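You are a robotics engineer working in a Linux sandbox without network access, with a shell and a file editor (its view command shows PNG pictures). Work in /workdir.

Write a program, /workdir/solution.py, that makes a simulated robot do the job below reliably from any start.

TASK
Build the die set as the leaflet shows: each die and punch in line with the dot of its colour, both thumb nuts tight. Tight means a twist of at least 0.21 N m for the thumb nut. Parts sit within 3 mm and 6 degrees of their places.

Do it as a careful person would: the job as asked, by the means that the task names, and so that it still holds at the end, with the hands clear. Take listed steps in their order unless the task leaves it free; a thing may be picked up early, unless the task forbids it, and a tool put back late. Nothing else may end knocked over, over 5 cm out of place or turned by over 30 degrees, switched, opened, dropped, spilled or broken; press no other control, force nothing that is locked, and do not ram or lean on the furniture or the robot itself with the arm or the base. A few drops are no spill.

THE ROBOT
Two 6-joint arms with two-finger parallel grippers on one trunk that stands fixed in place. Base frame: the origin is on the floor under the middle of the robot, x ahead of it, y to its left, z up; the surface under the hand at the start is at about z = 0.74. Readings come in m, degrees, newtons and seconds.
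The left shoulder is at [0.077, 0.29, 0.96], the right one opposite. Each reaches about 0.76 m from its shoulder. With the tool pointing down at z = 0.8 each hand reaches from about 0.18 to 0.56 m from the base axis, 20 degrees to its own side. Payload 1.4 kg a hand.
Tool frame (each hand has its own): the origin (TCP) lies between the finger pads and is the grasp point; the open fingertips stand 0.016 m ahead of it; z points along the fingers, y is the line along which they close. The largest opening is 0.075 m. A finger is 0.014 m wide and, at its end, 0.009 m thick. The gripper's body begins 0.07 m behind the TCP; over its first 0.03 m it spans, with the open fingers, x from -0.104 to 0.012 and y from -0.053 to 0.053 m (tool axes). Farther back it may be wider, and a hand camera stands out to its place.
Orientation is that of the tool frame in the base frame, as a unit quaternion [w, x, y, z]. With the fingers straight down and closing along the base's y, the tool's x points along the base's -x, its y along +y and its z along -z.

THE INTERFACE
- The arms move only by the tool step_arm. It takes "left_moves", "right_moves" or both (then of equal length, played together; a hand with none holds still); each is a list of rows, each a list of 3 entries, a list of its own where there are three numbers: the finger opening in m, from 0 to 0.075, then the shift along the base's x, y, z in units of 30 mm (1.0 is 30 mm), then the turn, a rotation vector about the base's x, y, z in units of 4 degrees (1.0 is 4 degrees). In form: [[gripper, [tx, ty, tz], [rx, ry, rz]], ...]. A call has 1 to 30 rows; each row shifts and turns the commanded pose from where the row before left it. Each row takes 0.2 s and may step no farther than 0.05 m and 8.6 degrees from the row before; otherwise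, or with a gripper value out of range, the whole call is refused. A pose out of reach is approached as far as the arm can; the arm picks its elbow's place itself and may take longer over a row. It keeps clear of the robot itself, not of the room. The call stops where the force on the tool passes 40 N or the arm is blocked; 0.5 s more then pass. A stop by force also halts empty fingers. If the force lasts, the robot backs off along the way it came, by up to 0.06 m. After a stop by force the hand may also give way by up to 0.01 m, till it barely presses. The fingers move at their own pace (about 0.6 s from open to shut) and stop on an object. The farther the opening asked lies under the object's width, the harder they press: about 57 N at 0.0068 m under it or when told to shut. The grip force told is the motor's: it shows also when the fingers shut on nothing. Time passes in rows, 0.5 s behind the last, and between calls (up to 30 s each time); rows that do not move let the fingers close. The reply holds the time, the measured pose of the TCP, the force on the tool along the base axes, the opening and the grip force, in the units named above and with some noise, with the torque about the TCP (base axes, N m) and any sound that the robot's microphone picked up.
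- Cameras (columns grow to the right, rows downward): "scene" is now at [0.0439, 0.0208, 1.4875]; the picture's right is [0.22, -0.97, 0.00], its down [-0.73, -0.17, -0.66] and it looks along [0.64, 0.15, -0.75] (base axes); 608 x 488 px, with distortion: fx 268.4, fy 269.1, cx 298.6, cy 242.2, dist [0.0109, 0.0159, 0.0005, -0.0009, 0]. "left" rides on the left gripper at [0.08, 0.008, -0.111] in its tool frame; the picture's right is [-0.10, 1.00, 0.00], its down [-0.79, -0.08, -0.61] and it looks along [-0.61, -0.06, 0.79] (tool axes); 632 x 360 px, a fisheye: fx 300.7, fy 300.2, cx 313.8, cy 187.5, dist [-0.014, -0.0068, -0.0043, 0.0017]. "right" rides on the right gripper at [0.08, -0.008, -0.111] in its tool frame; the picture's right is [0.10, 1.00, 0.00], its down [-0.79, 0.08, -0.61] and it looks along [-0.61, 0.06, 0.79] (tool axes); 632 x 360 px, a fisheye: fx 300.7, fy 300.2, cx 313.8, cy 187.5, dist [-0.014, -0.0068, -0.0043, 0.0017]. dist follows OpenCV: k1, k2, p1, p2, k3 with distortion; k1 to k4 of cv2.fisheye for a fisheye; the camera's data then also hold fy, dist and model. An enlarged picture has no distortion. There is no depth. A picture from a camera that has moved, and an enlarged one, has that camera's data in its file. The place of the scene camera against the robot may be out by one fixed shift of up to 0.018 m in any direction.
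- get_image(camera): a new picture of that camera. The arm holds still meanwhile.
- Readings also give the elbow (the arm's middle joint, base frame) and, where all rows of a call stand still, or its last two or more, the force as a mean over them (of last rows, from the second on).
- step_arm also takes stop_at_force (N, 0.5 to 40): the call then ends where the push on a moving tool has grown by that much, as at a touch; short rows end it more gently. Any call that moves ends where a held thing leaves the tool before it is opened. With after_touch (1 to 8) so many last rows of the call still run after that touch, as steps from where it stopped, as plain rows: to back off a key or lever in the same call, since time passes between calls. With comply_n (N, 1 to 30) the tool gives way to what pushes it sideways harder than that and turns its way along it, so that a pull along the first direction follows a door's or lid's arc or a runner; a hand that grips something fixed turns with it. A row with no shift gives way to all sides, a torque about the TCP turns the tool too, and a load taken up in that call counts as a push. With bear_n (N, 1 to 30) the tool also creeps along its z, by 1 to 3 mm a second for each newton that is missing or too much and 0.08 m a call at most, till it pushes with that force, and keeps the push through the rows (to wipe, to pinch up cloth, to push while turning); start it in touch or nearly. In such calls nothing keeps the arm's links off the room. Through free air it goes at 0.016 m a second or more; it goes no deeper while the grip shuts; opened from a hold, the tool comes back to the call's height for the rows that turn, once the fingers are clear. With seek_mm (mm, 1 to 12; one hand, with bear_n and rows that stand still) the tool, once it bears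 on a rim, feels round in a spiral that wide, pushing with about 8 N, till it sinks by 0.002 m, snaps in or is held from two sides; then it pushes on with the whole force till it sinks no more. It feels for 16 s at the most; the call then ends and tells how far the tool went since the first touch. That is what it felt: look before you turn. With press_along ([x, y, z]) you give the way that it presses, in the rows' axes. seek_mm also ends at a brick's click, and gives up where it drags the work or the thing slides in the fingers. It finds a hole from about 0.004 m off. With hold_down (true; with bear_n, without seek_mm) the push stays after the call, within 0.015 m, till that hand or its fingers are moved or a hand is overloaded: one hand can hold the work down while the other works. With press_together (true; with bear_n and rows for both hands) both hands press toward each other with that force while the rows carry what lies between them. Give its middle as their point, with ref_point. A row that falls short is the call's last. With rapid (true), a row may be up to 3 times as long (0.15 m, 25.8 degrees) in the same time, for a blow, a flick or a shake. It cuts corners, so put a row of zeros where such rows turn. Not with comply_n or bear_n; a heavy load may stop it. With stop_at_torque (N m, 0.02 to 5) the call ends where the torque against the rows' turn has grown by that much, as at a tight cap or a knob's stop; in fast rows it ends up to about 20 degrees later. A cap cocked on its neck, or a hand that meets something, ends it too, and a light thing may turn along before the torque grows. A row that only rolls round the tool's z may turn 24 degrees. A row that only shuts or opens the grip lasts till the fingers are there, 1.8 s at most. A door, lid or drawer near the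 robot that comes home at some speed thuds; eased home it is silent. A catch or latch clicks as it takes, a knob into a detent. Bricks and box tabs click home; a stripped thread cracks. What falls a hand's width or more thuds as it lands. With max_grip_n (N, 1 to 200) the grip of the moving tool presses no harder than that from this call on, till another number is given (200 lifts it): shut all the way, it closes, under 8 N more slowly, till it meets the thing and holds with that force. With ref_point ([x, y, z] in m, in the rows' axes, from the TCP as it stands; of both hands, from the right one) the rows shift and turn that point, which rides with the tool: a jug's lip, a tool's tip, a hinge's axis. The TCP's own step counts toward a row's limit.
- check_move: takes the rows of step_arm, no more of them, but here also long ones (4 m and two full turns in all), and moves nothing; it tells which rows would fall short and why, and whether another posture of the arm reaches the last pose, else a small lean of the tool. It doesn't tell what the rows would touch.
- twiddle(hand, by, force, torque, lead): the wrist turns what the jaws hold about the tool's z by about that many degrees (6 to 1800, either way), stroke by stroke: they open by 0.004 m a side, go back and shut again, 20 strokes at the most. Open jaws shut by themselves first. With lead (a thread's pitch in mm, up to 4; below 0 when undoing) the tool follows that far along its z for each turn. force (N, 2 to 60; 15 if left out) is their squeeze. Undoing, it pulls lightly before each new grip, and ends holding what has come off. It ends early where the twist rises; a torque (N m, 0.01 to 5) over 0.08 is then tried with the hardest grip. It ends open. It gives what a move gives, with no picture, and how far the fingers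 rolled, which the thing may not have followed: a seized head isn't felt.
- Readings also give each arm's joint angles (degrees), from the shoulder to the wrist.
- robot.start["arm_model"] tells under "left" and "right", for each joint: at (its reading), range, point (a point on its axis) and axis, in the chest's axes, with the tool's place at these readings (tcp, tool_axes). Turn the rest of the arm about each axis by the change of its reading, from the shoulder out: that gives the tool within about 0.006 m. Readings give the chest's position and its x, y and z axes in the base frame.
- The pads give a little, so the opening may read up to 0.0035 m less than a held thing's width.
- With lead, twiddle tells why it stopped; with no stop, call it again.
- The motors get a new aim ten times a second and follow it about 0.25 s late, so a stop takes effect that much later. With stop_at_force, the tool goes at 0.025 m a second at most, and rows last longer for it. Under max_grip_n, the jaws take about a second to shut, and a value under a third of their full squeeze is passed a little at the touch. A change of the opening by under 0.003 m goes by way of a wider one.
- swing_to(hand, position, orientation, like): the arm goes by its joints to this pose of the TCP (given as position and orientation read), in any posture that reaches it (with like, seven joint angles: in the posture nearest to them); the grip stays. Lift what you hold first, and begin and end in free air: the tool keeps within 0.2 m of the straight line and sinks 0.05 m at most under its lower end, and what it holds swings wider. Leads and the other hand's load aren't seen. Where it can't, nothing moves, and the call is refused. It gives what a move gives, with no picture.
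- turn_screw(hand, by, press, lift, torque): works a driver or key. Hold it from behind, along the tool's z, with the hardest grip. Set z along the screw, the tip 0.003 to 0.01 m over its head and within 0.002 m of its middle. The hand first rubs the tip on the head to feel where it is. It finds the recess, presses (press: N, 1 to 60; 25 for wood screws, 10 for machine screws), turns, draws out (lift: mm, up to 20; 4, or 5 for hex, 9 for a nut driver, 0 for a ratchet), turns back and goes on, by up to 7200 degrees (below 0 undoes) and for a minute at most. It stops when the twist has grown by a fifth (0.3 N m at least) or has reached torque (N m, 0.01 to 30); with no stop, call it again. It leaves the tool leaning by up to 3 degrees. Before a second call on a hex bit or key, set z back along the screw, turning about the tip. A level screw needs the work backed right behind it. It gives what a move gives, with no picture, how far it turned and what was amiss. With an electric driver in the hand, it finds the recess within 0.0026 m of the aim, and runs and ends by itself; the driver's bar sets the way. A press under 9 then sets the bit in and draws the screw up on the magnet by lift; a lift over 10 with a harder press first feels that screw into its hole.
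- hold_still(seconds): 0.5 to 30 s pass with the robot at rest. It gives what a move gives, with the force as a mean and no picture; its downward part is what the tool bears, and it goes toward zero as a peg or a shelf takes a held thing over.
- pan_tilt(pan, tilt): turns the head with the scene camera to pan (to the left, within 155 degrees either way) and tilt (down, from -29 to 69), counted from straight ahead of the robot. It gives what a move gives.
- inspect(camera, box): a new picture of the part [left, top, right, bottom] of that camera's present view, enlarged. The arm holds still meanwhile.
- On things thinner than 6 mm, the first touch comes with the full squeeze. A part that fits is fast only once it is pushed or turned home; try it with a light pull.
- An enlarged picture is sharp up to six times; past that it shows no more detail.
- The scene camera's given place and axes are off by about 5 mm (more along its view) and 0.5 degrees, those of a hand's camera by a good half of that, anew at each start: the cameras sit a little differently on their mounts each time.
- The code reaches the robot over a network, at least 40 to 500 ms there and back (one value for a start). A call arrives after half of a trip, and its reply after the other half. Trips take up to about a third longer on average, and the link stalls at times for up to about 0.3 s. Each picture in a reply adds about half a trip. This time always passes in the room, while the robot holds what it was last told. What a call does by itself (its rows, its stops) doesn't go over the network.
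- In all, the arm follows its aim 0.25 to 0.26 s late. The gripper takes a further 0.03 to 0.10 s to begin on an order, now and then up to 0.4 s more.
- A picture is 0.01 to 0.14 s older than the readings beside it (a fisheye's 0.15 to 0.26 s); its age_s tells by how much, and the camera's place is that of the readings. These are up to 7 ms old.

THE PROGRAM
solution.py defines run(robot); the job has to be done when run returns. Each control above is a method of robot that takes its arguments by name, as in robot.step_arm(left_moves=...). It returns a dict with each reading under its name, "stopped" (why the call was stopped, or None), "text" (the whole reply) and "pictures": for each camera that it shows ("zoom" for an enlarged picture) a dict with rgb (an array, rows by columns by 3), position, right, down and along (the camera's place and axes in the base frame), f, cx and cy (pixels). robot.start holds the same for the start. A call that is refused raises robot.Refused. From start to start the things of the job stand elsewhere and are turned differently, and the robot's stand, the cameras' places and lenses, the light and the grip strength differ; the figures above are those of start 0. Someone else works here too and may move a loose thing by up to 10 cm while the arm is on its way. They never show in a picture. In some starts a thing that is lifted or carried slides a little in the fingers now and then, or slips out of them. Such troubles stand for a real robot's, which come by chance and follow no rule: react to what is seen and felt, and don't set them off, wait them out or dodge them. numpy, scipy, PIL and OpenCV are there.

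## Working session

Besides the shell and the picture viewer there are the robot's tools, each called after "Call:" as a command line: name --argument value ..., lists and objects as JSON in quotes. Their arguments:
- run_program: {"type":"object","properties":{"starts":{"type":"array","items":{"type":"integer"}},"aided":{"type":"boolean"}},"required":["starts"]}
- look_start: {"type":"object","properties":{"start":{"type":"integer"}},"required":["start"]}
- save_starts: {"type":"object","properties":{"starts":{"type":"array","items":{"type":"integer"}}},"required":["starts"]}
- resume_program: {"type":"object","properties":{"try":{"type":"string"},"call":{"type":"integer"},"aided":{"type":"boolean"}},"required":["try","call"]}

Start 0 reads:
t: 0.0
left_position: [0.306, 0.1364, 0.9675]
left_orientation: [0.003, 0.002, 1.0, 0.002]
left_force: [-0.4, 1.0, -0.1]
left_wrist_torque: [0.0, -0.01, -0.06]
left_width: 0.075
left_gripper_force: 0.0
left_joint angles: [29.7, 13.2, 0.0, 92.6, 74.0, 90.4, 29.5]
left_elbow: [0.1296, 0.2592, 1.2181]
right_position: [0.2683, -0.4588, 1.0079]
right_orientation: [-0.002, 0.002, 1.0, -0.006]
right_force: [-0.2, 0.5, -0.5]
right_wrist_torque: [-0.02, -0.05, 0.03]
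right_width: 0.075
right_gripper_force: 0.1
right_joint angles: [-31.9, 5.7, 0.0, 92.3, 81.8, 90.6, -31.6]
right_elbow: [0.1014, -0.3237, 1.224]
chest position: [-0.0001, 0.0001, 0.96]
chest axes: [[1.0, 0.0, 0.0], [0.0, 1.0, 0.0], [0.0, 0.0, 1.0]]
head pan, tilt: [13.0, 48.8]
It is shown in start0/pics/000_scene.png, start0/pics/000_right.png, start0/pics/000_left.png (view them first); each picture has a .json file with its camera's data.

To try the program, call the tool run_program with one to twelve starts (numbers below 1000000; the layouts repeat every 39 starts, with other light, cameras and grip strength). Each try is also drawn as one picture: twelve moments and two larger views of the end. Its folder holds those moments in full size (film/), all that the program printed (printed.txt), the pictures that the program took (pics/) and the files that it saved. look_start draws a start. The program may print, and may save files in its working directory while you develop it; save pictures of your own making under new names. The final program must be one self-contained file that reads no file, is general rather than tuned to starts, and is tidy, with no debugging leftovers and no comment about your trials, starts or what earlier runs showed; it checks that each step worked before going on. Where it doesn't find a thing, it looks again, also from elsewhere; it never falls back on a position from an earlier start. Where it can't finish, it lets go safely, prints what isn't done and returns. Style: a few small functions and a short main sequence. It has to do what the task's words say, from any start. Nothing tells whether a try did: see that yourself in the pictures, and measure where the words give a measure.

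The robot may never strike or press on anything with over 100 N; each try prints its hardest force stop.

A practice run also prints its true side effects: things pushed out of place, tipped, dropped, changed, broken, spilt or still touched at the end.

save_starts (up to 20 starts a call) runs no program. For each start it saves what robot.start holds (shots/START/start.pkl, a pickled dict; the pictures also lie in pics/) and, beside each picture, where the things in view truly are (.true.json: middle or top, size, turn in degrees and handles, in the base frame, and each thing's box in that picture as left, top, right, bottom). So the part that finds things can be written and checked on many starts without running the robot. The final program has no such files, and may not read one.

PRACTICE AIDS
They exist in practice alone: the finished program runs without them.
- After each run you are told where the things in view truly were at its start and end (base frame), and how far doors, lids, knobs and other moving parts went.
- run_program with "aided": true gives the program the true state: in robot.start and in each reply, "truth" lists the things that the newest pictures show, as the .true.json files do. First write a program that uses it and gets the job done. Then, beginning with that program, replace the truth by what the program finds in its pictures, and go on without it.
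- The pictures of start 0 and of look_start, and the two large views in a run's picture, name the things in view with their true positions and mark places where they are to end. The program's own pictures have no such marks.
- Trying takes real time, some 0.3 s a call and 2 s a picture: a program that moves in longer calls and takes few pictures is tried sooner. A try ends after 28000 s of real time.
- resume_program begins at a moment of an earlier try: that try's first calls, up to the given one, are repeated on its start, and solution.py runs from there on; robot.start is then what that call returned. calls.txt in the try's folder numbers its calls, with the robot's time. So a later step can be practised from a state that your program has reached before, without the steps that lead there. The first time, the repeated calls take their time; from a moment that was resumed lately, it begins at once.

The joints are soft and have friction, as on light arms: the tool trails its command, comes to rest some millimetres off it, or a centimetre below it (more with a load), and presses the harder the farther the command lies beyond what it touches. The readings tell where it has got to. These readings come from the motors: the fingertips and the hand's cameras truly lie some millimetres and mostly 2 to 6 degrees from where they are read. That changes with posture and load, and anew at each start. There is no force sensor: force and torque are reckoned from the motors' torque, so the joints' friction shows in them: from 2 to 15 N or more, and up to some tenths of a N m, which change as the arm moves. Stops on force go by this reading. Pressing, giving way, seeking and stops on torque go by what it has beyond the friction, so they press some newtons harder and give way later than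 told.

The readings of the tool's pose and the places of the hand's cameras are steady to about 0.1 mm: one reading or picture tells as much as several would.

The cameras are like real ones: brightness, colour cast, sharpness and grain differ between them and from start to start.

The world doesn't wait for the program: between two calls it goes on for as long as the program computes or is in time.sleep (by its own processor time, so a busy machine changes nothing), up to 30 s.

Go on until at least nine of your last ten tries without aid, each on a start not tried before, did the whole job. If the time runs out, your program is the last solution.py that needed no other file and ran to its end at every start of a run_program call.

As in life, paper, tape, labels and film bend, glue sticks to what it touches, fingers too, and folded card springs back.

```bash
cd /workdir; ls -laR . | head -50; cat start0/pics/*.json; nproc; python3 -c "import cv2, numpy, scipy; print(cv2.__version__, numpy.__version__, scipy.__version__)"
```

```text
.:
total 16
drwxr-xr-x  4 agent agent 4096 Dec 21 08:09 .
drwxr-xr-x 22 root  root  4096 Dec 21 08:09 ..
drwxr-xr-x  2 agent agent 4096 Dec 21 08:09 pics
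drwxr-xr-x  3 agent agent 4096 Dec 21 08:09 start0

./pics:
total 8
drwxr-xr-x 2 agent agent 4096 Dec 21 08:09 .
drwxr-xr-x 4 agent agent 4096 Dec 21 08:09 ..

./start0:
total 12
drwxr-xr-x 3 agent agent 4096 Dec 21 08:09 .
drwxr-xr-x 4 agent agent 4096 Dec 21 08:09 ..
drwxr-xr-x 2 agent agent 4096 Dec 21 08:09 pics

./start0/pics:
total 968
drwxr-xr-x 2 agent agent   4096 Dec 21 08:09 .
drwxr-xr-x 3 agent agent   4096 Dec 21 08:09 ..
-rw-r--r-- 1 agent agent    275 Jan  1  1970 000_left.json
-rw-r--r-- 1 agent agent 307098 Jan  1  1970 000_left.png
-rw-r--r-- 1 agent agent    275 Jan  1  1970 000_right.json
-rw-r--r-- 1 agent agent 291845 Jan  1  1970 000_right.png
-rw-r--r-- 1 agent agent    275 Jan  1  1970 000_scene.json
-rw-r--r-- 1 agent agent 366042 Jan  1  1970 000_scene.png
{"position": [0.2243, 0.1441, 1.0796], "right": [0.1021, 0.9948, 0.0054], "down": [0.7835, -0.0837, 0.6158], "along": [0.613, -0.0586, -0.7879], "f": 300.7, "cx": 313.8, "cy": 187.5, "fy": 300.2, "dist": [-0.014, -0.0068, -0.0043, 0.0017], "model": "fisheye", "age_s": 0.217}{"position": [0.1885, -0.4655, 1.1193], "right": [-0.0927, 0.9957, -0.01], "down": [0.7895, 0.0796, 0.6085], "along": [0.6067, 0.0485, -0.7935], "f": 300.7, "cx": 313.8, "cy": 187.5, "fy": 300.2, "dist": [-0.014, -0.0068, -0.0043, 0.0017], "model": "fisheye", "age_s": 0.195}{"position": [0.0439, 0.0208, 1.4875], "right": [0.2248, -0.9744, 0.0], "down": [-0.7334, -0.1692, -0.6584], "along": [0.6415, 0.148, -0.7527], "f": 268.4, "cx": 298.6, "cy": 242.2, "fy": 269.1, "dist": [0.0109, 0.0159, 0.0005, -0.0009, 0], "model": "radial", "age_s": 0.023}2
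4.12.0 2.3.5 1.16.1
```

View /workdir/start0/pics/000_scene.png

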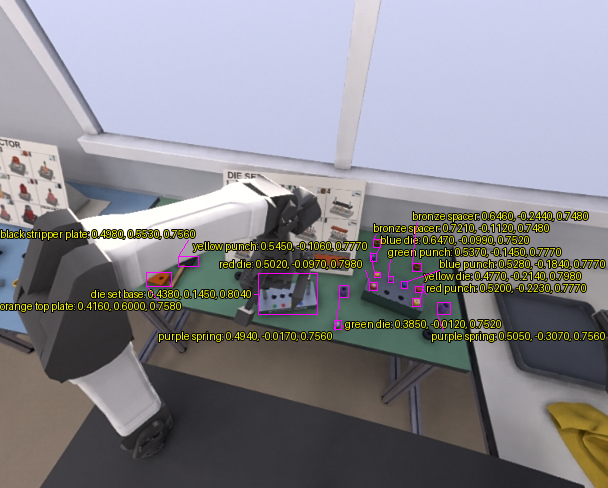

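View /workdir/start0/pics/000_right.png

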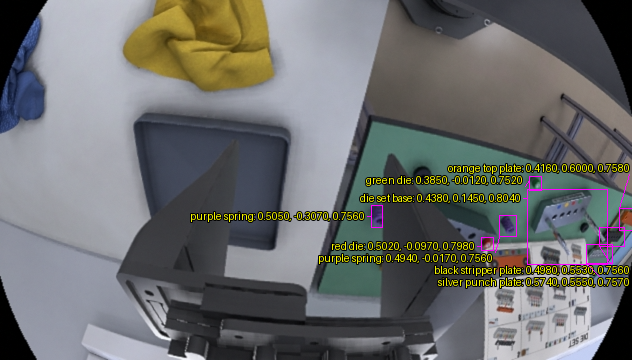

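View /workdir/start0/pics/000_left.png

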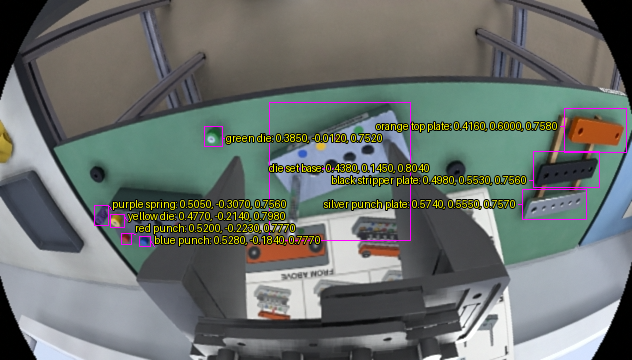

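Call:
save_starts --starts '[0,1,2,3,4,5,6,7,8,9,10,11,12,13,14,15,16,17,18,19]'

```text
shots/0: start.pkl, pics/000_scene.true.json, pics/000_right.true.json, pics/000_left.true.json
shots/1: start.pkl, pics/000_scene.true.json, pics/000_right.true.json, pics/000_left.true.json
shots/2: start.pkl, pics/000_scene.true.json, pics/000_right.true.json, pics/000_left.true.json
shots/3: start.pkl, pics/000_scene.true.json, pics/000_right.true.json, pics/000_left.true.json
shots/4: start.pkl, pics/000_scene.true.json, pics/000_right.true.json, pics/000_left.true.json
shots/5: start.pkl, pics/000_scene.true.json, pics/000_right.true.json, pics/000_left.true.json
shots/6: start.pkl, pics/000_scene.true.json, pics/000_right.true.json, pics/000_left.true.json
shots/7: start.pkl, pics/000_scene.true.json, pics/000_right.true.json, pics/000_left.true.json
shots/8: start.pkl, pics/000_scene.true.json, pics/000_right.true.json, pics/000_left.true.json
shots/9: start.pkl, pics/000_scene.true.json, pics/000_right.true.json, pics/000_left.true.json
shots/10: start.pkl, pics/000_scene.true.json, pics/000_right.true.json, pics/000_left.true.json
shots/11: start.pkl, pics/000_scene.true.json, pics/000_right.true.json, pics/000_left.true.json
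shots/12: start.pkl, pics/000_scene.true.json, pics/000_right.true.json, pics/000_left.true.json
shots/13: start.pkl, pics/000_scene.true.json, pics/000_right.true.json, pics/000_left.true.json
shots/14: start.pkl, pics/000_scene.true.json, pics/000_right.true.json, pics/000_left.true.json
shots/15: start.pkl, pics/000_scene.true.json, pics/000_right.true.json, pics/000_left.true.json
shots/16: start.pkl, pics/000_scene.true.json, pics/000_right.true.json, pics/000_left.true.json
shots/17: start.pkl, pics/000_scene.true.json, pics/000_right.true.json, pics/000_left.true.json
shots/18: start.pkl, pics/000_scene.true.json, pics/000_right.true.json, pics/000_left.true.json
shots/19: start.pkl, pics/000_scene.true.json, pics/000_right.true.json, pics/000_left.true.json
```

Call:
look_start --start 1

```text
t: 0.0
left_position: [0.3187, 0.3914, 0.9673]
left_orientation: [0.0, 0.004, 1.0, 0.004]
left_force: [-0.6, -1.1, -0.3]
left_wrist_torque: [0.02, -0.01, 0.02]
left_width: 0.0751
left_gripper_force: 0.2
left_joint angles: [-16.5, 9.5, 0.0, 97.2, 73.2, 90.5, -16.9]
left_elbow: [0.1219, 0.3183, 1.2197]
right_position: [0.3119, -0.3659, 0.9859]
right_orientation: [-0.004, 0.001, 1.0, -0.003]
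right_force: [1.3, 0.5, 0.1]
right_wrist_torque: [-0.02, -0.05, -0.04]
right_width: 0.0746
right_gripper_force: 0.1
right_joint angles: [-12.3, 7.1, 0.0, 95.8, 77.6, 90.4, -12.3]
right_elbow: [0.1136, -0.3144, 1.2234]
chest position: [-0.0, 0.0001, 0.96]
chest axes: [[1.0, 0.0, 0.0], [0.0, 1.0, 0.0], [0.0, 0.0, 1.0]]
head pan, tilt: [16.3, 57.8]
pictures: runs/002_start1/pics/000_scene.png, runs/002_start1/pics/000_right.png, runs/002_start1/pics/000_left.png
```

```bash
cd /workdir; ls -R shots/0 runs; cat shots/0/pics/000_scene.true.json; echo; python3 -c "
import pickle
d=pickle.load(open('shots/0/start.pkl','rb'))
for k,v in d.items():
    if k!='pictures': print(k,v)
print({k:(v if k!='rgb' else v.shape) for k,v in d['pictures']['left'].items()})
"
```

```text
runs:
002_start1

runs/002_start1:
pics

runs/002_start1/pics:
000_left.json
000_left.png
000_right.json
000_right.png
000_scene.json
000_scene.png

shots/0:
pics
start.pkl

shots/0/pics:
000_left.json
000_left.png
000_left.true.json
000_right.json
000_right.png
000_right.true.json
000_scene.json
000_scene.png
000_scene.true.json
{"time_s": 0.0, "things": [{"name": "die set base", "centre": [0.438, 0.145, 0.804], "size": [0.17, 0.08, 0.128], "yaw": -70.0, "tilt": 0, "foot_top_z": [0.74, 0.868], "box": [258, 273, 317, 314]}, {"name": "green die", "centre": [0.385, -0.012, 0.752], "size": [0.019, 0.019, 0.024], "yaw": 67.0, "tilt": 0, "foot_top_z": [0.74, 0.764], "box": [334, 320, 341, 329]}, {"name": "green punch", "centre": [0.537, -0.145, 0.777], "size": [0.015, 0.015, 0.061], "yaw": -102.0, "tilt": 0, "foot_top_z": [0.747, 0.808], "box": [388, 276, 393, 282]}, {"name": "red die", "centre": [0.502, -0.097, 0.798], "size": [0.019, 0.019, 0.024], "yaw": -102.0, "tilt": 0, "foot_top_z": [0.786, 0.81], "box": [369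, 282, 377, 290]}, {"name": "red punch", "centre": [0.52, -0.223, 0.777], "size": [0.015, 0.015, 0.061], "yaw": -102.0, "tilt": 0, "foot_top_z": [0.747, 0.808], "box": [415, 286, 422, 292]}, {"name": "yellow die", "centre": [0.477, -0.214, 0.798], "size": [0.019, 0.019, 0.024], "yaw": -102.0, "tilt": 0, "foot_top_z": [0.786, 0.81], "box": [412, 298, 420, 306]}, {"name": "yellow punch", "centre": [0.545, -0.106, 0.777], "size": [0.015, 0.015, 0.061], "yaw": -102.0, "tilt": 0, "foot_top_z": [0.747, 0.808], "box": [374, 272, 380, 277]}, {"name": "blue die", "centre": [0.647, -0.099, 0.752], "size": [0.019, 0.019, 0.024], "yaw": -85.0, "tilt": 0, "foot_top_z": [0.74, 0.764], "box": [370, 253, 376, 261]}, {"name": "blue punch", "centre": [0.528, -0.184, 0.777], "size": [0.015, 0.015, 0.061], "yaw": -102.0, "tilt": 0, "foot_top_z": [0.747, 0.808], "box": [401, 281, 407, 288]}, {"name": "black stripper plate", "centre": [0.498, 0.553, 0.756], "size": [0.16, 0.042, 0.008], "yaw": -88.0, "tilt": 0, "foot_top_z": [0.752, 0.76], "box": [178, 256, 198, 266]}, {"name": "silver punch plate", "centre": [0.574, 0.555, 0.757], "size": [0.16, 0.042, 0.01], "yaw": -88.0, "tilt": 0, "foot_top_z": [0.752, 0.762]}, {"name": "orange top plate", "centre": [0.416, 0.6, 0.758], "size": [0.16, 0.042, 0.012], "yaw": 86.0, "tilt": 0, "foot_top_z": [0.752, 0.764], "box": [146, 272, 171, 286]}, {"name": "bronze spacer", "centre": [0.721, -0.112, 0.748], "size": [0.022, 0.022, 0.016], "yaw": 26.0, "tilt": 0, "foot_top_z": [0.74, 0.756], "box": [373, 239, 380, 247]}, {"name": "purple spring", "centre": [0.505, -0.307, 0.756], "size": [0.022, 0.022, 0.032], "yaw": -63.0, "tilt": 0, "foot_top_z": [0.74, 0.772], "box": [437, 302, 450, 314]}, {"name": "bronze spacer", "centre": [0.646, -0.244, 0.748], "size":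 [0.022, 0.022, 0.016], "yaw": -6.0, "tilt": 0, "foot_top_z": [0.74, 0.756], "box": [412, 263, 421, 271]}, {"name": "purple spring", "centre": [0.494, -0.017, 0.756], "size": [0.022, 0.022, 0.032], "yaw": 74.0, "tilt": 0, "foot_top_z": [0.74, 0.772], "box": [339, 285, 348, 297]}]}
stopped None
text t: 0.0
left_position: [0.306, 0.1364, 0.9675]
left_orientation: [0.003, 0.002, 1.0, 0.002]
left_force: [-0.4, 1.0, -0.1]
left_wrist_torque: [0.0, -0.01, -0.06]
left_width: 0.075
left_gripper_force: 0.0
left_joint angles: [29.7, 13.2, 0.0, 92.6, 74.0, 90.4, 29.5]
left_elbow: [0.1296, 0.2592, 1.2181]
right_position: [0.2683, -0.4588, 1.0079]
right_orientation: [-0.002, 0.002, 1.0, -0.006]
right_force: [-0.2, 0.5, -0.5]
right_wrist_torque: [-0.02, -0.05, 0.03]
right_width: 0.075
right_gripper_force: 0.1
right_joint angles: [-31.9, 5.7, 0.0, 92.3, 81.8, 90.6, -31.6]
right_elbow: [0.1014, -0.3237, 1.224]
chest position: [-0.0001, 0.0001, 0.96]
chest axes: [[1.0, 0.0, 0.0], [0.0, 1.0, 0.0], [0.0, 0.0, 1.0]]
head pan, tilt: [13.0, 48.8]
t 0.0
left_position [0.306, 0.1364, 0.9675]
left_orientation [0.003, 0.002, 1.0, 0.002]
left_force [-0.4, 1.0, -0.1]
left_wrist_torque [0.0, -0.01, -0.06]
left_width 0.075
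left_gripper_force 0.0
left_joint angles [29.7, 13.2, 0.0, 92.6, 74.0, 90.4, 29.5]
left_elbow [0.1296, 0.2592, 1.2181]
right_position [0.2683, -0.4588, 1.0079]
right_orientation [-0.002, 0.002, 1.0, -0.006]
right_force [-0.2, 0.5, -0.5]
right_wrist_torque [-0.02, -0.05, 0.03]
right_width 0.075
right_gripper_force 0.1
right_joint angles [-31.9, 5.7, 0.0, 92.3, 81.8, 90.6, -31.6]
right_elbow [0.1014, -0.3237, 1.224]
chest position [-0.0001, 0.0001, 0.96]
chest axes [[1.0, 0.0, 0.0], [0.0, 1.0, 0.0], [0.0, 0.0, 1.0]]
head pan, tilt [13.0, 48.8]
arm_model {'left': {'at': [29.67, 13.15, 0.0, 92.63, 74.04, 90.35, 29.45], 'range': [[-148.0, 173.0], [-88.0, 118.0], [0.0, 0.0], [2.0, 175.0], [-88.0, 88.0], [2.0, 178.0], [-118.0, 118.0]], 'point': [[0.06, 0.3, -0.0409], [0.0774, 0.2901, 0.0], [0.0774, 0.2901, 0.0], [0.1296, 0.2603, 0.2571], [0.3486, 0.1356, 0.2482], [0.3831, 0.1159, 0.1743], [0.349, 0.1356, 0.1389]], 'axis': [[0.0, 0.0, -1.0], [0.4949, 0.8689, 0.0], [0.0, 0.0, 0.0], [0.4949, 0.8689, 0.0], [0.4949, 0.8689, 0.0], [0.8689, -0.4949, 0.0031], [-0.0057, -0.0038, 1.0]], 'slides': [False, False, False, False, False, False, False], 'tcp': [0.3058, 0.1363, 0.0076], 'tool_axes': [[-1.0, 0.0037, -0.0057], [0.0037, 1.0, 0.0038], [0.0057, 0.0038, -1.0]]}, 'right': {'at': [-31.88, 5.7, 0.0, 92.33, 81.76, 90.64, -31.63], 'range': [[-148.0, 173.0], [-88.0, 118.0], [0.0, 0.0], [2.0, 175.0], [-88.0, 88.0], [2.0, 178.0], [-118.0, 118.0]], 'point': [[0.06, -0.3, -0.0409], [0.077, -0.3105, 0.0], [0.077, -0.3105, 0.0], [0.0993, -0.3244, 0.2627], [0.3124, -0.4569, 0.2879], [0.3462, -0.478, 0.214], [0.3125, -0.4575, 0.1786]], 'axis': [[0.0, 0.0, 1.0], [0.5281, 0.8492, 0.0], [0.0, 0.0, 0.0], [0.5281, 0.8492, 0.0], [0.5281, 0.8492, 0.0], [-0.8492, 0.5281, -0.0036], [-0.0028, -0.0114, -0.9999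]], 'slides': [False, False, False, False, False, False, False], 'tcp': [0.2682, -0.4588, 0.0477], 'tool_axes': [[-1.0, 0.0043, 0.0028], [0.0042, 0.9999, -0.0114], [-0.0028, -0.0114, -0.9999]]}}
{'position': array([0.2243, 0.1441, 1.0796]), 'right': array([0.1021, 0.9948, 0.0054]), 'down': array([ 0.7835, -0.0837,  0.6158]), 'along': array([ 0.613 , -0.0586, -0.7879]), 'f': 300.7, 'cx': 313.8, 'cy': 187.5, 'fy': 300.2, 'dist': array([-0.014 , -0.0068, -0.0043,  0.0017]), 'model': 'fisheye', 'age_s': 0.217, 'rgb': (360, 632, 3)}
```

View /workdir/runs/002_start1/pics/000_scene.png

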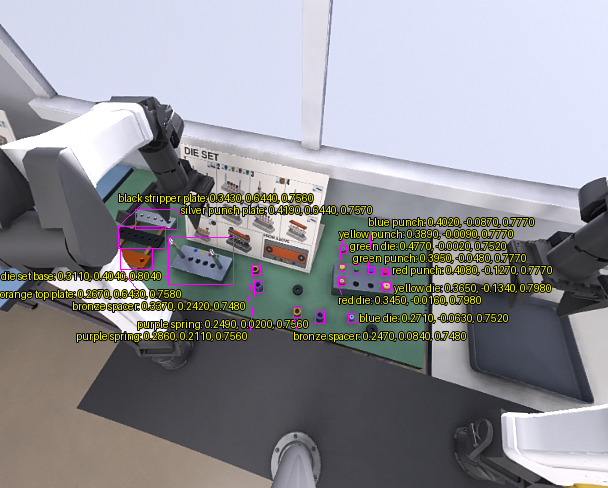

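```bash
cd /workdir; cat > solution.py <<'EOF'
import numpy as np
def run(robot):
    s = robot.start
    print(s.get('truth'))
    r = robot.step_arm(left_moves=[[0.075,[-0.3,1.0,0.5],[0,0,0]]]*6)
    print(r['text'])
    r = robot.get_image(camera='scene')
    print(r['text'])
    for box in ([170,135,340,275],[175,140,260,210],[255,160,340,230],[180,195,265,260],[250,215,335,280],[150,225,250,305],[100,195,200,275],[320,235,420,315],[230,255,330,335]):
        r = robot.inspect(camera='scene', box=box)
        print(r['text'])
        print({k:(v if k!='rgb' else v.shape) for k,v in r['pictures']['zoom'].items()})
EOF
```

```text
(no output)
```

Call:
run_program --starts '[1]' --aided true

```text
start 1: the program ran to its end; ended at 3 s after 11 calls; force stops 0; side effects: none; picture: runs/003_start1/film.png
truly, at the start (base frame, m): die set base middle [0.311, 0.404, 0.804], turned 89.0 degrees; green die middle [0.477, -0.002, 0.752], turned 93.0 degrees; green punch middle [0.395, -0.048, 0.777], turned -81.0 degrees; red die middle [0.345, -0.016, 0.798], turned -81.0 degrees; red punch middle [0.408, -0.127, 0.777], turned -81.0 degrees; yellow die middle [0.365, -0.134, 0.798], turned -81.0 degrees; yellow punch middle [0.389, -0.009, 0.777], turned -81.0 degrees; blue die middle [0.271, -0.063, 0.752], turned 88.0 degrees; blue punch middle [0.402, -0.087, 0.777], turned -81.0 degrees; black stripper plate middle [0.343, 0.644, 0.756], turned -90.0 degrees; silver punch plate middle [0.419, 0.644, 0.757], turned -90.0 degrees; orange top plate middle [0.267, 0.643, 0.758], turned -90.0 degrees; bronze spacer middle [0.337, 0.242, 0.748], turned 49.0 degrees; purple spring middle [0.249, 0.02, 0.756], turned -134.0 degrees; bronze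 spacer middle [0.247, 0.084, 0.748], turned -90.0 degrees; purple spring middle [0.286, 0.211, 0.756], turned 178.0 degrees
truly, at the end (base frame, m): die set base middle [0.311, 0.404, 0.804], turned 89.0 degrees; green die middle [0.477, -0.002, 0.752], turned 93.0 degrees; green punch middle [0.395, -0.048, 0.777], turned -81.0 degrees; red die middle [0.345, -0.016, 0.798], turned -81.0 degrees; red punch middle [0.408, -0.127, 0.777], turned -81.0 degrees; yellow die middle [0.365, -0.134, 0.798], turned -81.0 degrees; yellow punch middle [0.389, -0.009, 0.777], turned -81.0 degrees; blue die middle [0.271, -0.063, 0.752], turned 88.0 degrees; blue punch middle [0.402, -0.087, 0.777], turned -81.0 degrees; black stripper plate middle [0.343, 0.644, 0.756], turned -90.0 degrees; silver punch plate middle [0.419, 0.644, 0.757], turned -90.0 degrees; orange top plate middle [0.267, 0.643, 0.758], turned -90.0 degrees; bronze spacer middle [0.337, 0.242, 0.748], turned 49.0 degrees; purple spring middle [0.249, 0.02, 0.756], turned -134.0 degrees; bronze spacer middle [0.247, 0.084, 0.748], turned -90.0 degrees; purple spring middle [0.286, 0.211, 0.756], turned 178.0 degrees
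'f': 916.1, 'cx': 454.9, 'cy': 372.2, 'age_s': 0.023, 'rgb': (486, 608, 3)}
6.98 times; it has an f, cx and cy of its own
{'position': array([0.0313, 0.0227, 1.474 ]), 'right': array([ 0.2811, -0.9597,  0.    ]), 'down': array([-0.8122, -0.2379, -0.5327]), 'along': array([ 0.5112,  0.1497, -0.8463]), 'f': 1833.2, 'cx': 867.8, 'cy': 710.1, 'age_s': 0.019, 'rgb': (486, 608, 3)}
6.97 times; it has an f, cx and cy of its own
{'position': array([0.0313, 0.0226, 1.474 ]), 'right': array([ 0.2811, -0.9597,  0.    ]), 'down': array([-0.8122, -0.2379, -0.5327]), 'along': array([ 0.5112,  0.1497, -0.8463]), 'f': 1829.0, 'cx': 311.3, 'cy': 570.9, 'age_s': 0.039, 'rgb': (486, 608, 3)}
7.19 times; it has an f, cx and cy of its own
{'position': array([0.0313, 0.0226, 1.474 ]), 'right': array([ 0.2811, -0.9597,  0.    ]), 'down': array([-0.8122, -0.2379, -0.5327]), 'along': array([ 0.5112,  0.1497, -0.8463]), 'f': 1887.4, 'cx': 849.2, 'cy': 348.3, 'age_s': 0.035, 'rgb': (486, 608, 3)}
7.16 times; it has an f, cx and cy of its own
{'position': array([0.0313, 0.0227, 1.474 ]), 'right': array([ 0.2811, -0.9597,  0.    ]), 'down': array([-0.8122, -0.2379, -0.5327]), 'along': array([ 0.5112,  0.1497, -0.8463]), 'f': 1878.6, 'cx': 347.3, 'cy': 205.3, 'age_s': 0.021, 'rgb': (486, 608, 3)}
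6.11 times; it has an f, cx and cy of its own
{'position': array([0.0313, 0.0226, 1.474 ]), 'right': array([ 0.2811, -0.9597,  0.    ]), 'down': array([-0.8122, -0.2379, -0.5327]), 'along': array([ 0.5112,  0.1497, -0.8463]), 'f': 1603.1, 'cx': 902.7, 'cy': 104.5, 'age_s': 0.027, 'rgb': (486, 608, 3)}
6.11 times; it has an f, cx and cy of its own
{'position': array([0.0313, 0.0226, 1.474 ]), 'right': array([ 0.2811, -0.9597,  0.    ]), 'down': array([-0.8122, -0.2379, -0.5327]), 'along': array([ 0.5112,  0.1497, -0.8463]), 'f': 1604.7, 'cx': 1203.5, 'cy': 287.0, 'age_s': 0.014, 'rgb': (486, 608, 3)}
6.09 times; it has an f, cx and cy of its own
{'position': array([0.0313, 0.0226, 1.474 ]), 'right': array([ 0.2811, -0.9597,  0.    ]), 'down': array([-0.8122, -0.2379, -0.5327]), 'along': array([ 0.5112,  0.1497, -0.8463]), 'f': 1599.3, 'cx': -130.6, 'cy': 44.2, 'age_s': 0.043, 'rgb': (486, 608, 3)}
6.09 times; it has an f, cx and cy of its own
{'position': array([0.0313, 0.0226, 1.474 ]), 'right': array([ 0.2811, -0.9597,  0.    ]), 'down': array([-0.8122, -0.2379, -0.5327]), 'along': array([ 0.5112,  0.1497, -0.8463]), 'f': 1598.1, 'cx': 416.7, 'cy': -76.8, 'age_s': 0.03, 'rgb': (486, 608, 3)}
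```

```bash
cd /workdir; ls -R runs/003_start1; head -c 3000 runs/003_start1/printed.txt; cat runs/003_start1/calls.txt
```

```text
runs/003_start1:
calls.txt
film
film.png
pics
printed.txt
solution.py

runs/003_start1/film:
00_0s.png
01_0s.png
02_0s.png
03_2s.png
04_2s.png
05_2s.png
06_2s.png
07_2s.png
08_2s.png
09_3s.png
10_3s.png
11_3s.png

runs/003_start1/pics:
000_left.json
000_left.png
000_right.json
000_right.png
000_scene.json
000_scene.png
002_scene.json
002_scene.png
003_zoom.json
003_zoom.png
004_zoom.json
004_zoom.png
005_zoom.json
005_zoom.png
006_zoom.json
006_zoom.png
007_zoom.json
007_zoom.png
008_zoom.json
008_zoom.png
009_zoom.json
009_zoom.png
010_zoom.json
010_zoom.png
011_zoom.json
011_zoom.png
[{'name': 'die set base', 'centre': [0.311, 0.404, 0.804], 'size': [0.17, 0.08, 0.128], 'yaw': 89.0, 'tilt': 0, 'foot_top_z': [0.74, 0.868]}, {'name': 'green die', 'centre': [0.477, -0.002, 0.752], 'size': [0.019, 0.019, 0.024], 'yaw': 93.0, 'tilt': 0, 'foot_top_z': [0.74, 0.764]}, {'name': 'green punch', 'centre': [0.395, -0.048, 0.777], 'size': [0.015, 0.015, 0.061], 'yaw': -81.0, 'tilt': 0, 'foot_top_z': [0.747, 0.808]}, {'name': 'red die', 'centre': [0.345, -0.016, 0.798], 'size': [0.019, 0.019, 0.024], 'yaw': -81.0, 'tilt': 0, 'foot_top_z': [0.786, 0.81]}, {'name': 'red punch', 'centre': [0.408, -0.127, 0.777], 'size': [0.015, 0.015, 0.061], 'yaw': -81.0, 'tilt': 0, 'foot_top_z': [0.747, 0.808]}, {'name': 'yellow die', 'centre': [0.365, -0.134, 0.798], 'size': [0.019, 0.019, 0.024], 'yaw': -81.0, 'tilt': 0, 'foot_top_z': [0.786, 0.81]}, {'name': 'yellow punch', 'centre': [0.389, -0.009, 0.777], 'size': [0.015, 0.015, 0.061], 'yaw': -81.0, 'tilt': 0, 'foot_top_z': [0.747, 0.808]}, {'name': 'blue die', 'centre': [0.271, -0.063, 0.752], 'size': [0.019, 0.019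, 0.024], 'yaw': 88.0, 'tilt': 0, 'foot_top_z': [0.74, 0.764]}, {'name': 'blue punch', 'centre': [0.402, -0.087, 0.777], 'size': [0.015, 0.015, 0.061], 'yaw': -81.0, 'tilt': 0, 'foot_top_z': [0.747, 0.808]}, {'name': 'black stripper plate', 'centre': [0.343, 0.644, 0.756], 'size': [0.16, 0.042, 0.008], 'yaw': -90.0, 'tilt': 0, 'foot_top_z': [0.752, 0.76]}, {'name': 'silver punch plate', 'centre': [0.419, 0.644, 0.757], 'size': [0.16, 0.042, 0.01], 'yaw': -90.0, 'tilt': 0, 'foot_top_z': [0.752, 0.762]}, {'name': 'orange top plate', 'centre': [0.267, 0.643, 0.758], 'size': [0.16, 0.042, 0.012], 'yaw': -90.0, 'tilt': 0, 'foot_top_z': [0.752, 0.764]}, {'name': 'bronze spacer', 'centre': [0.337, 0.242, 0.748], 'size': [0.022, 0.022, 0.016], 'yaw': 49.0, 'tilt': 0, 'foot_top_z': [0.74, 0.756]}, {'name': 'purple spring', 'centre': [0.249, 0.02, 0.756], 'size': [0.022, 0.022, 0.032], 'yaw': -134.0, 'tilt': 0, 'foot_top_z': [0.74, 0.772]}, {'name': 'bronze spacer', 'centre': [0.247, 0.084, 0.748], 'size': [0.022, 0.022, 0.016], 'yaw': -90.0, 'tilt': 0, 'foot_top_z': [0.74, 0.756]}, {'name': 'purple spring', 'centre': [0.286, 0.211, 0.756], 'size': [0.022, 0.022, 0.032], 'yaw': 178.0, 'tilt': 0, 'foot_top_z': [0.74, 0.772]}]
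t: 1.6
left_position: [0.2811, 0.5131, 1.0261]
left_orientation: [0.001, 0.004, 1.0, 0.008]
left_force: [-4.3, -3.5, -3.9]
left_wrist_torque: [0.09, -0.03, 0.03]
left_width: 0.0751
left_gripper_force: 0.1
left_joint angles: [-38.4, 15.5, 0.0, 76.4, 87.5, 90.7, -38.8]
left_elbow: [0.1318, 0.3551, 1.2128]
left hand out of reach, approached as far as the arm can: row 5 (row 5: joint 4 at its end (1 is at the shoulder); short by 0.032 m and 0.0 degrees)
right_position: [0.3119, -0.3657, 0.9859]
right_orientation: [-0.005, 0.0, 1.0, -0.003]
right_force: [-0.3, -0.9, 0.5]
right_wrist_torque: [-0.02, 0.02, -0.01]
right_width: 0.0746
right_gripper_force: 0.1
right_joint angles: [-12.3, 7.1 1.6 s step_arm
2 1.7 s get_image
3 1.8 s inspect
4 1.9 s inspect
5 2.1 s inspect
6 2.2 s inspect
7 2.3 s inspect
8 2.5 s inspect
9 2.6 s inspect
10 2.7 s inspect
11 2.8 s inspect
```

View /workdir/runs/003_start1/film.png

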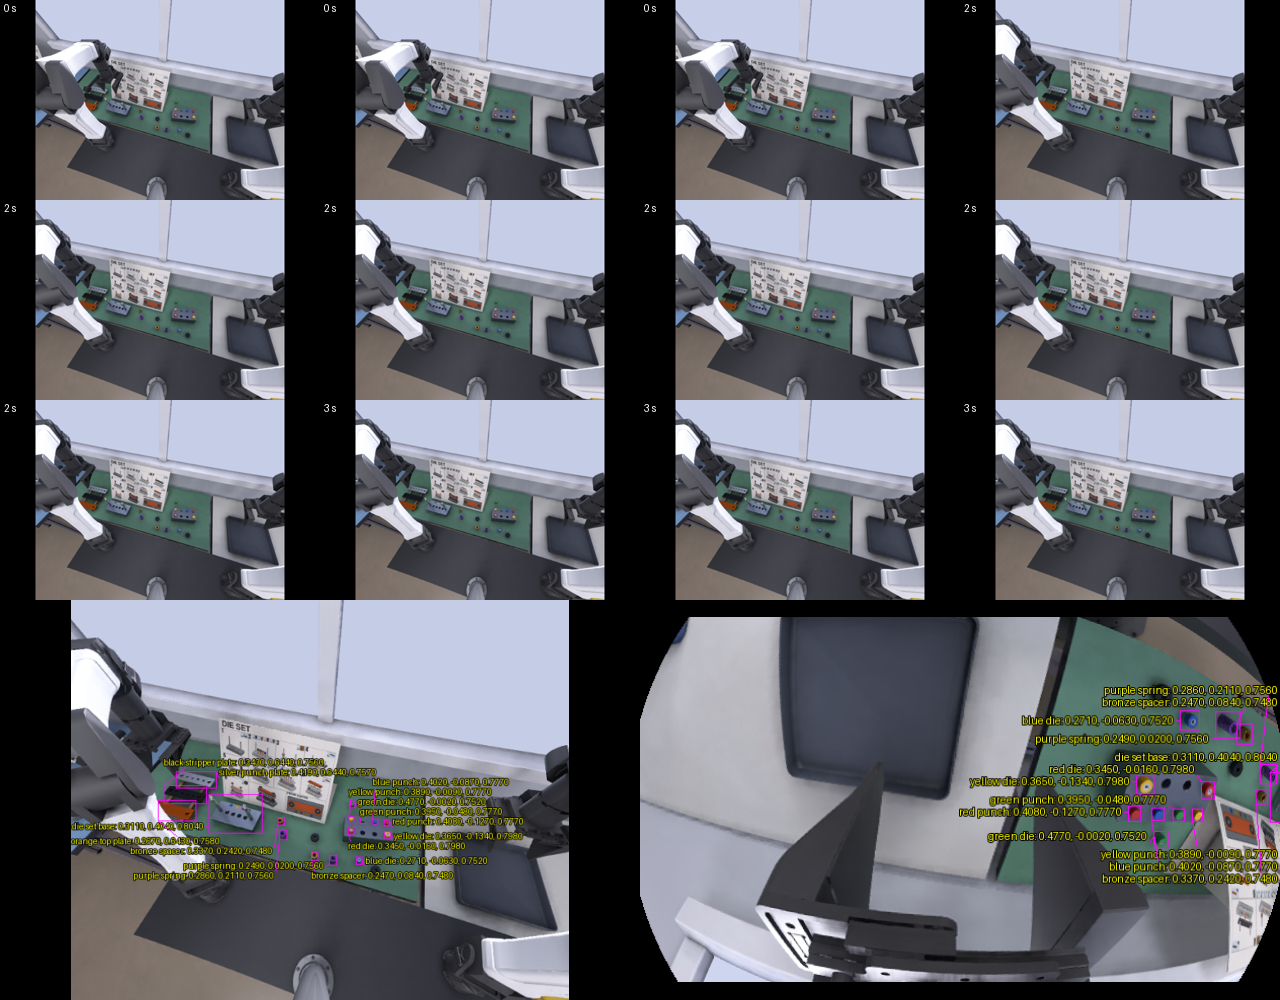

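View /workdir/runs/003_start1/pics/003_zoom.png

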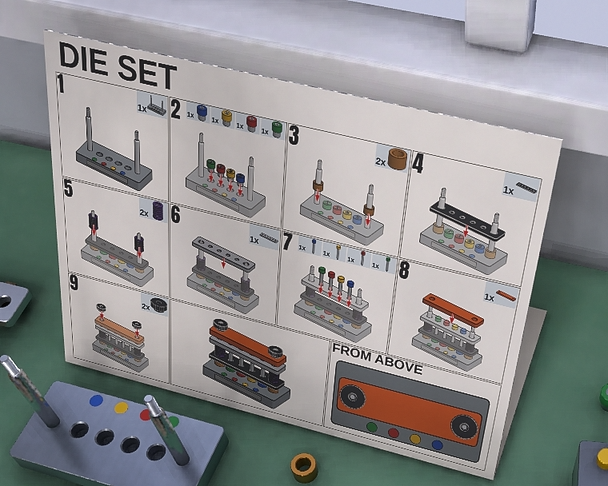

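```bash
cd /workdir; mkdir -p tmp; cat > mont.py <<'EOF'
import sys, cv2, numpy as np
def mont(files, out, cols=2, scale=1.0):
    ims=[cv2.imread(f) if isinstance(f,str) else f for f in files]
    ims=[cv2.resize(i,None,fx=scale,fy=scale,interpolation=cv2.INTER_AREA if scale<1 else cv2.INTER_CUBIC) for i in ims]
    h=max(i.shape[0] for i in ims); w=max(i.shape[1] for i in ims)
    rows=(len(ims)+cols-1)//cols
    M=np.zeros((rows*h,cols*w,3),np.uint8)
    for k,i in enumerate(ims):
        M[(k//cols)*h:(k//cols)*h+i.shape[0],(k%cols)*w:(k%cols)*w+i.shape[1]]=i
    cv2.imwrite(out,M)
if __name__=='__main__':
    mont(sys.argv[4:],sys.argv[1],int(sys.argv[2]),float(sys.argv[3]))
EOF
python3 mont.py tmp/a.png 2 1.3 runs/003_start1/pics/00[4-7]_zoom.png; python3 mont.py tmp/b.png 2 1.2 runs/003_start1/pics/00[89]_zoom.png runs/003_start1/pics/01[01]_zoom.png
```

```text
(no output)
```

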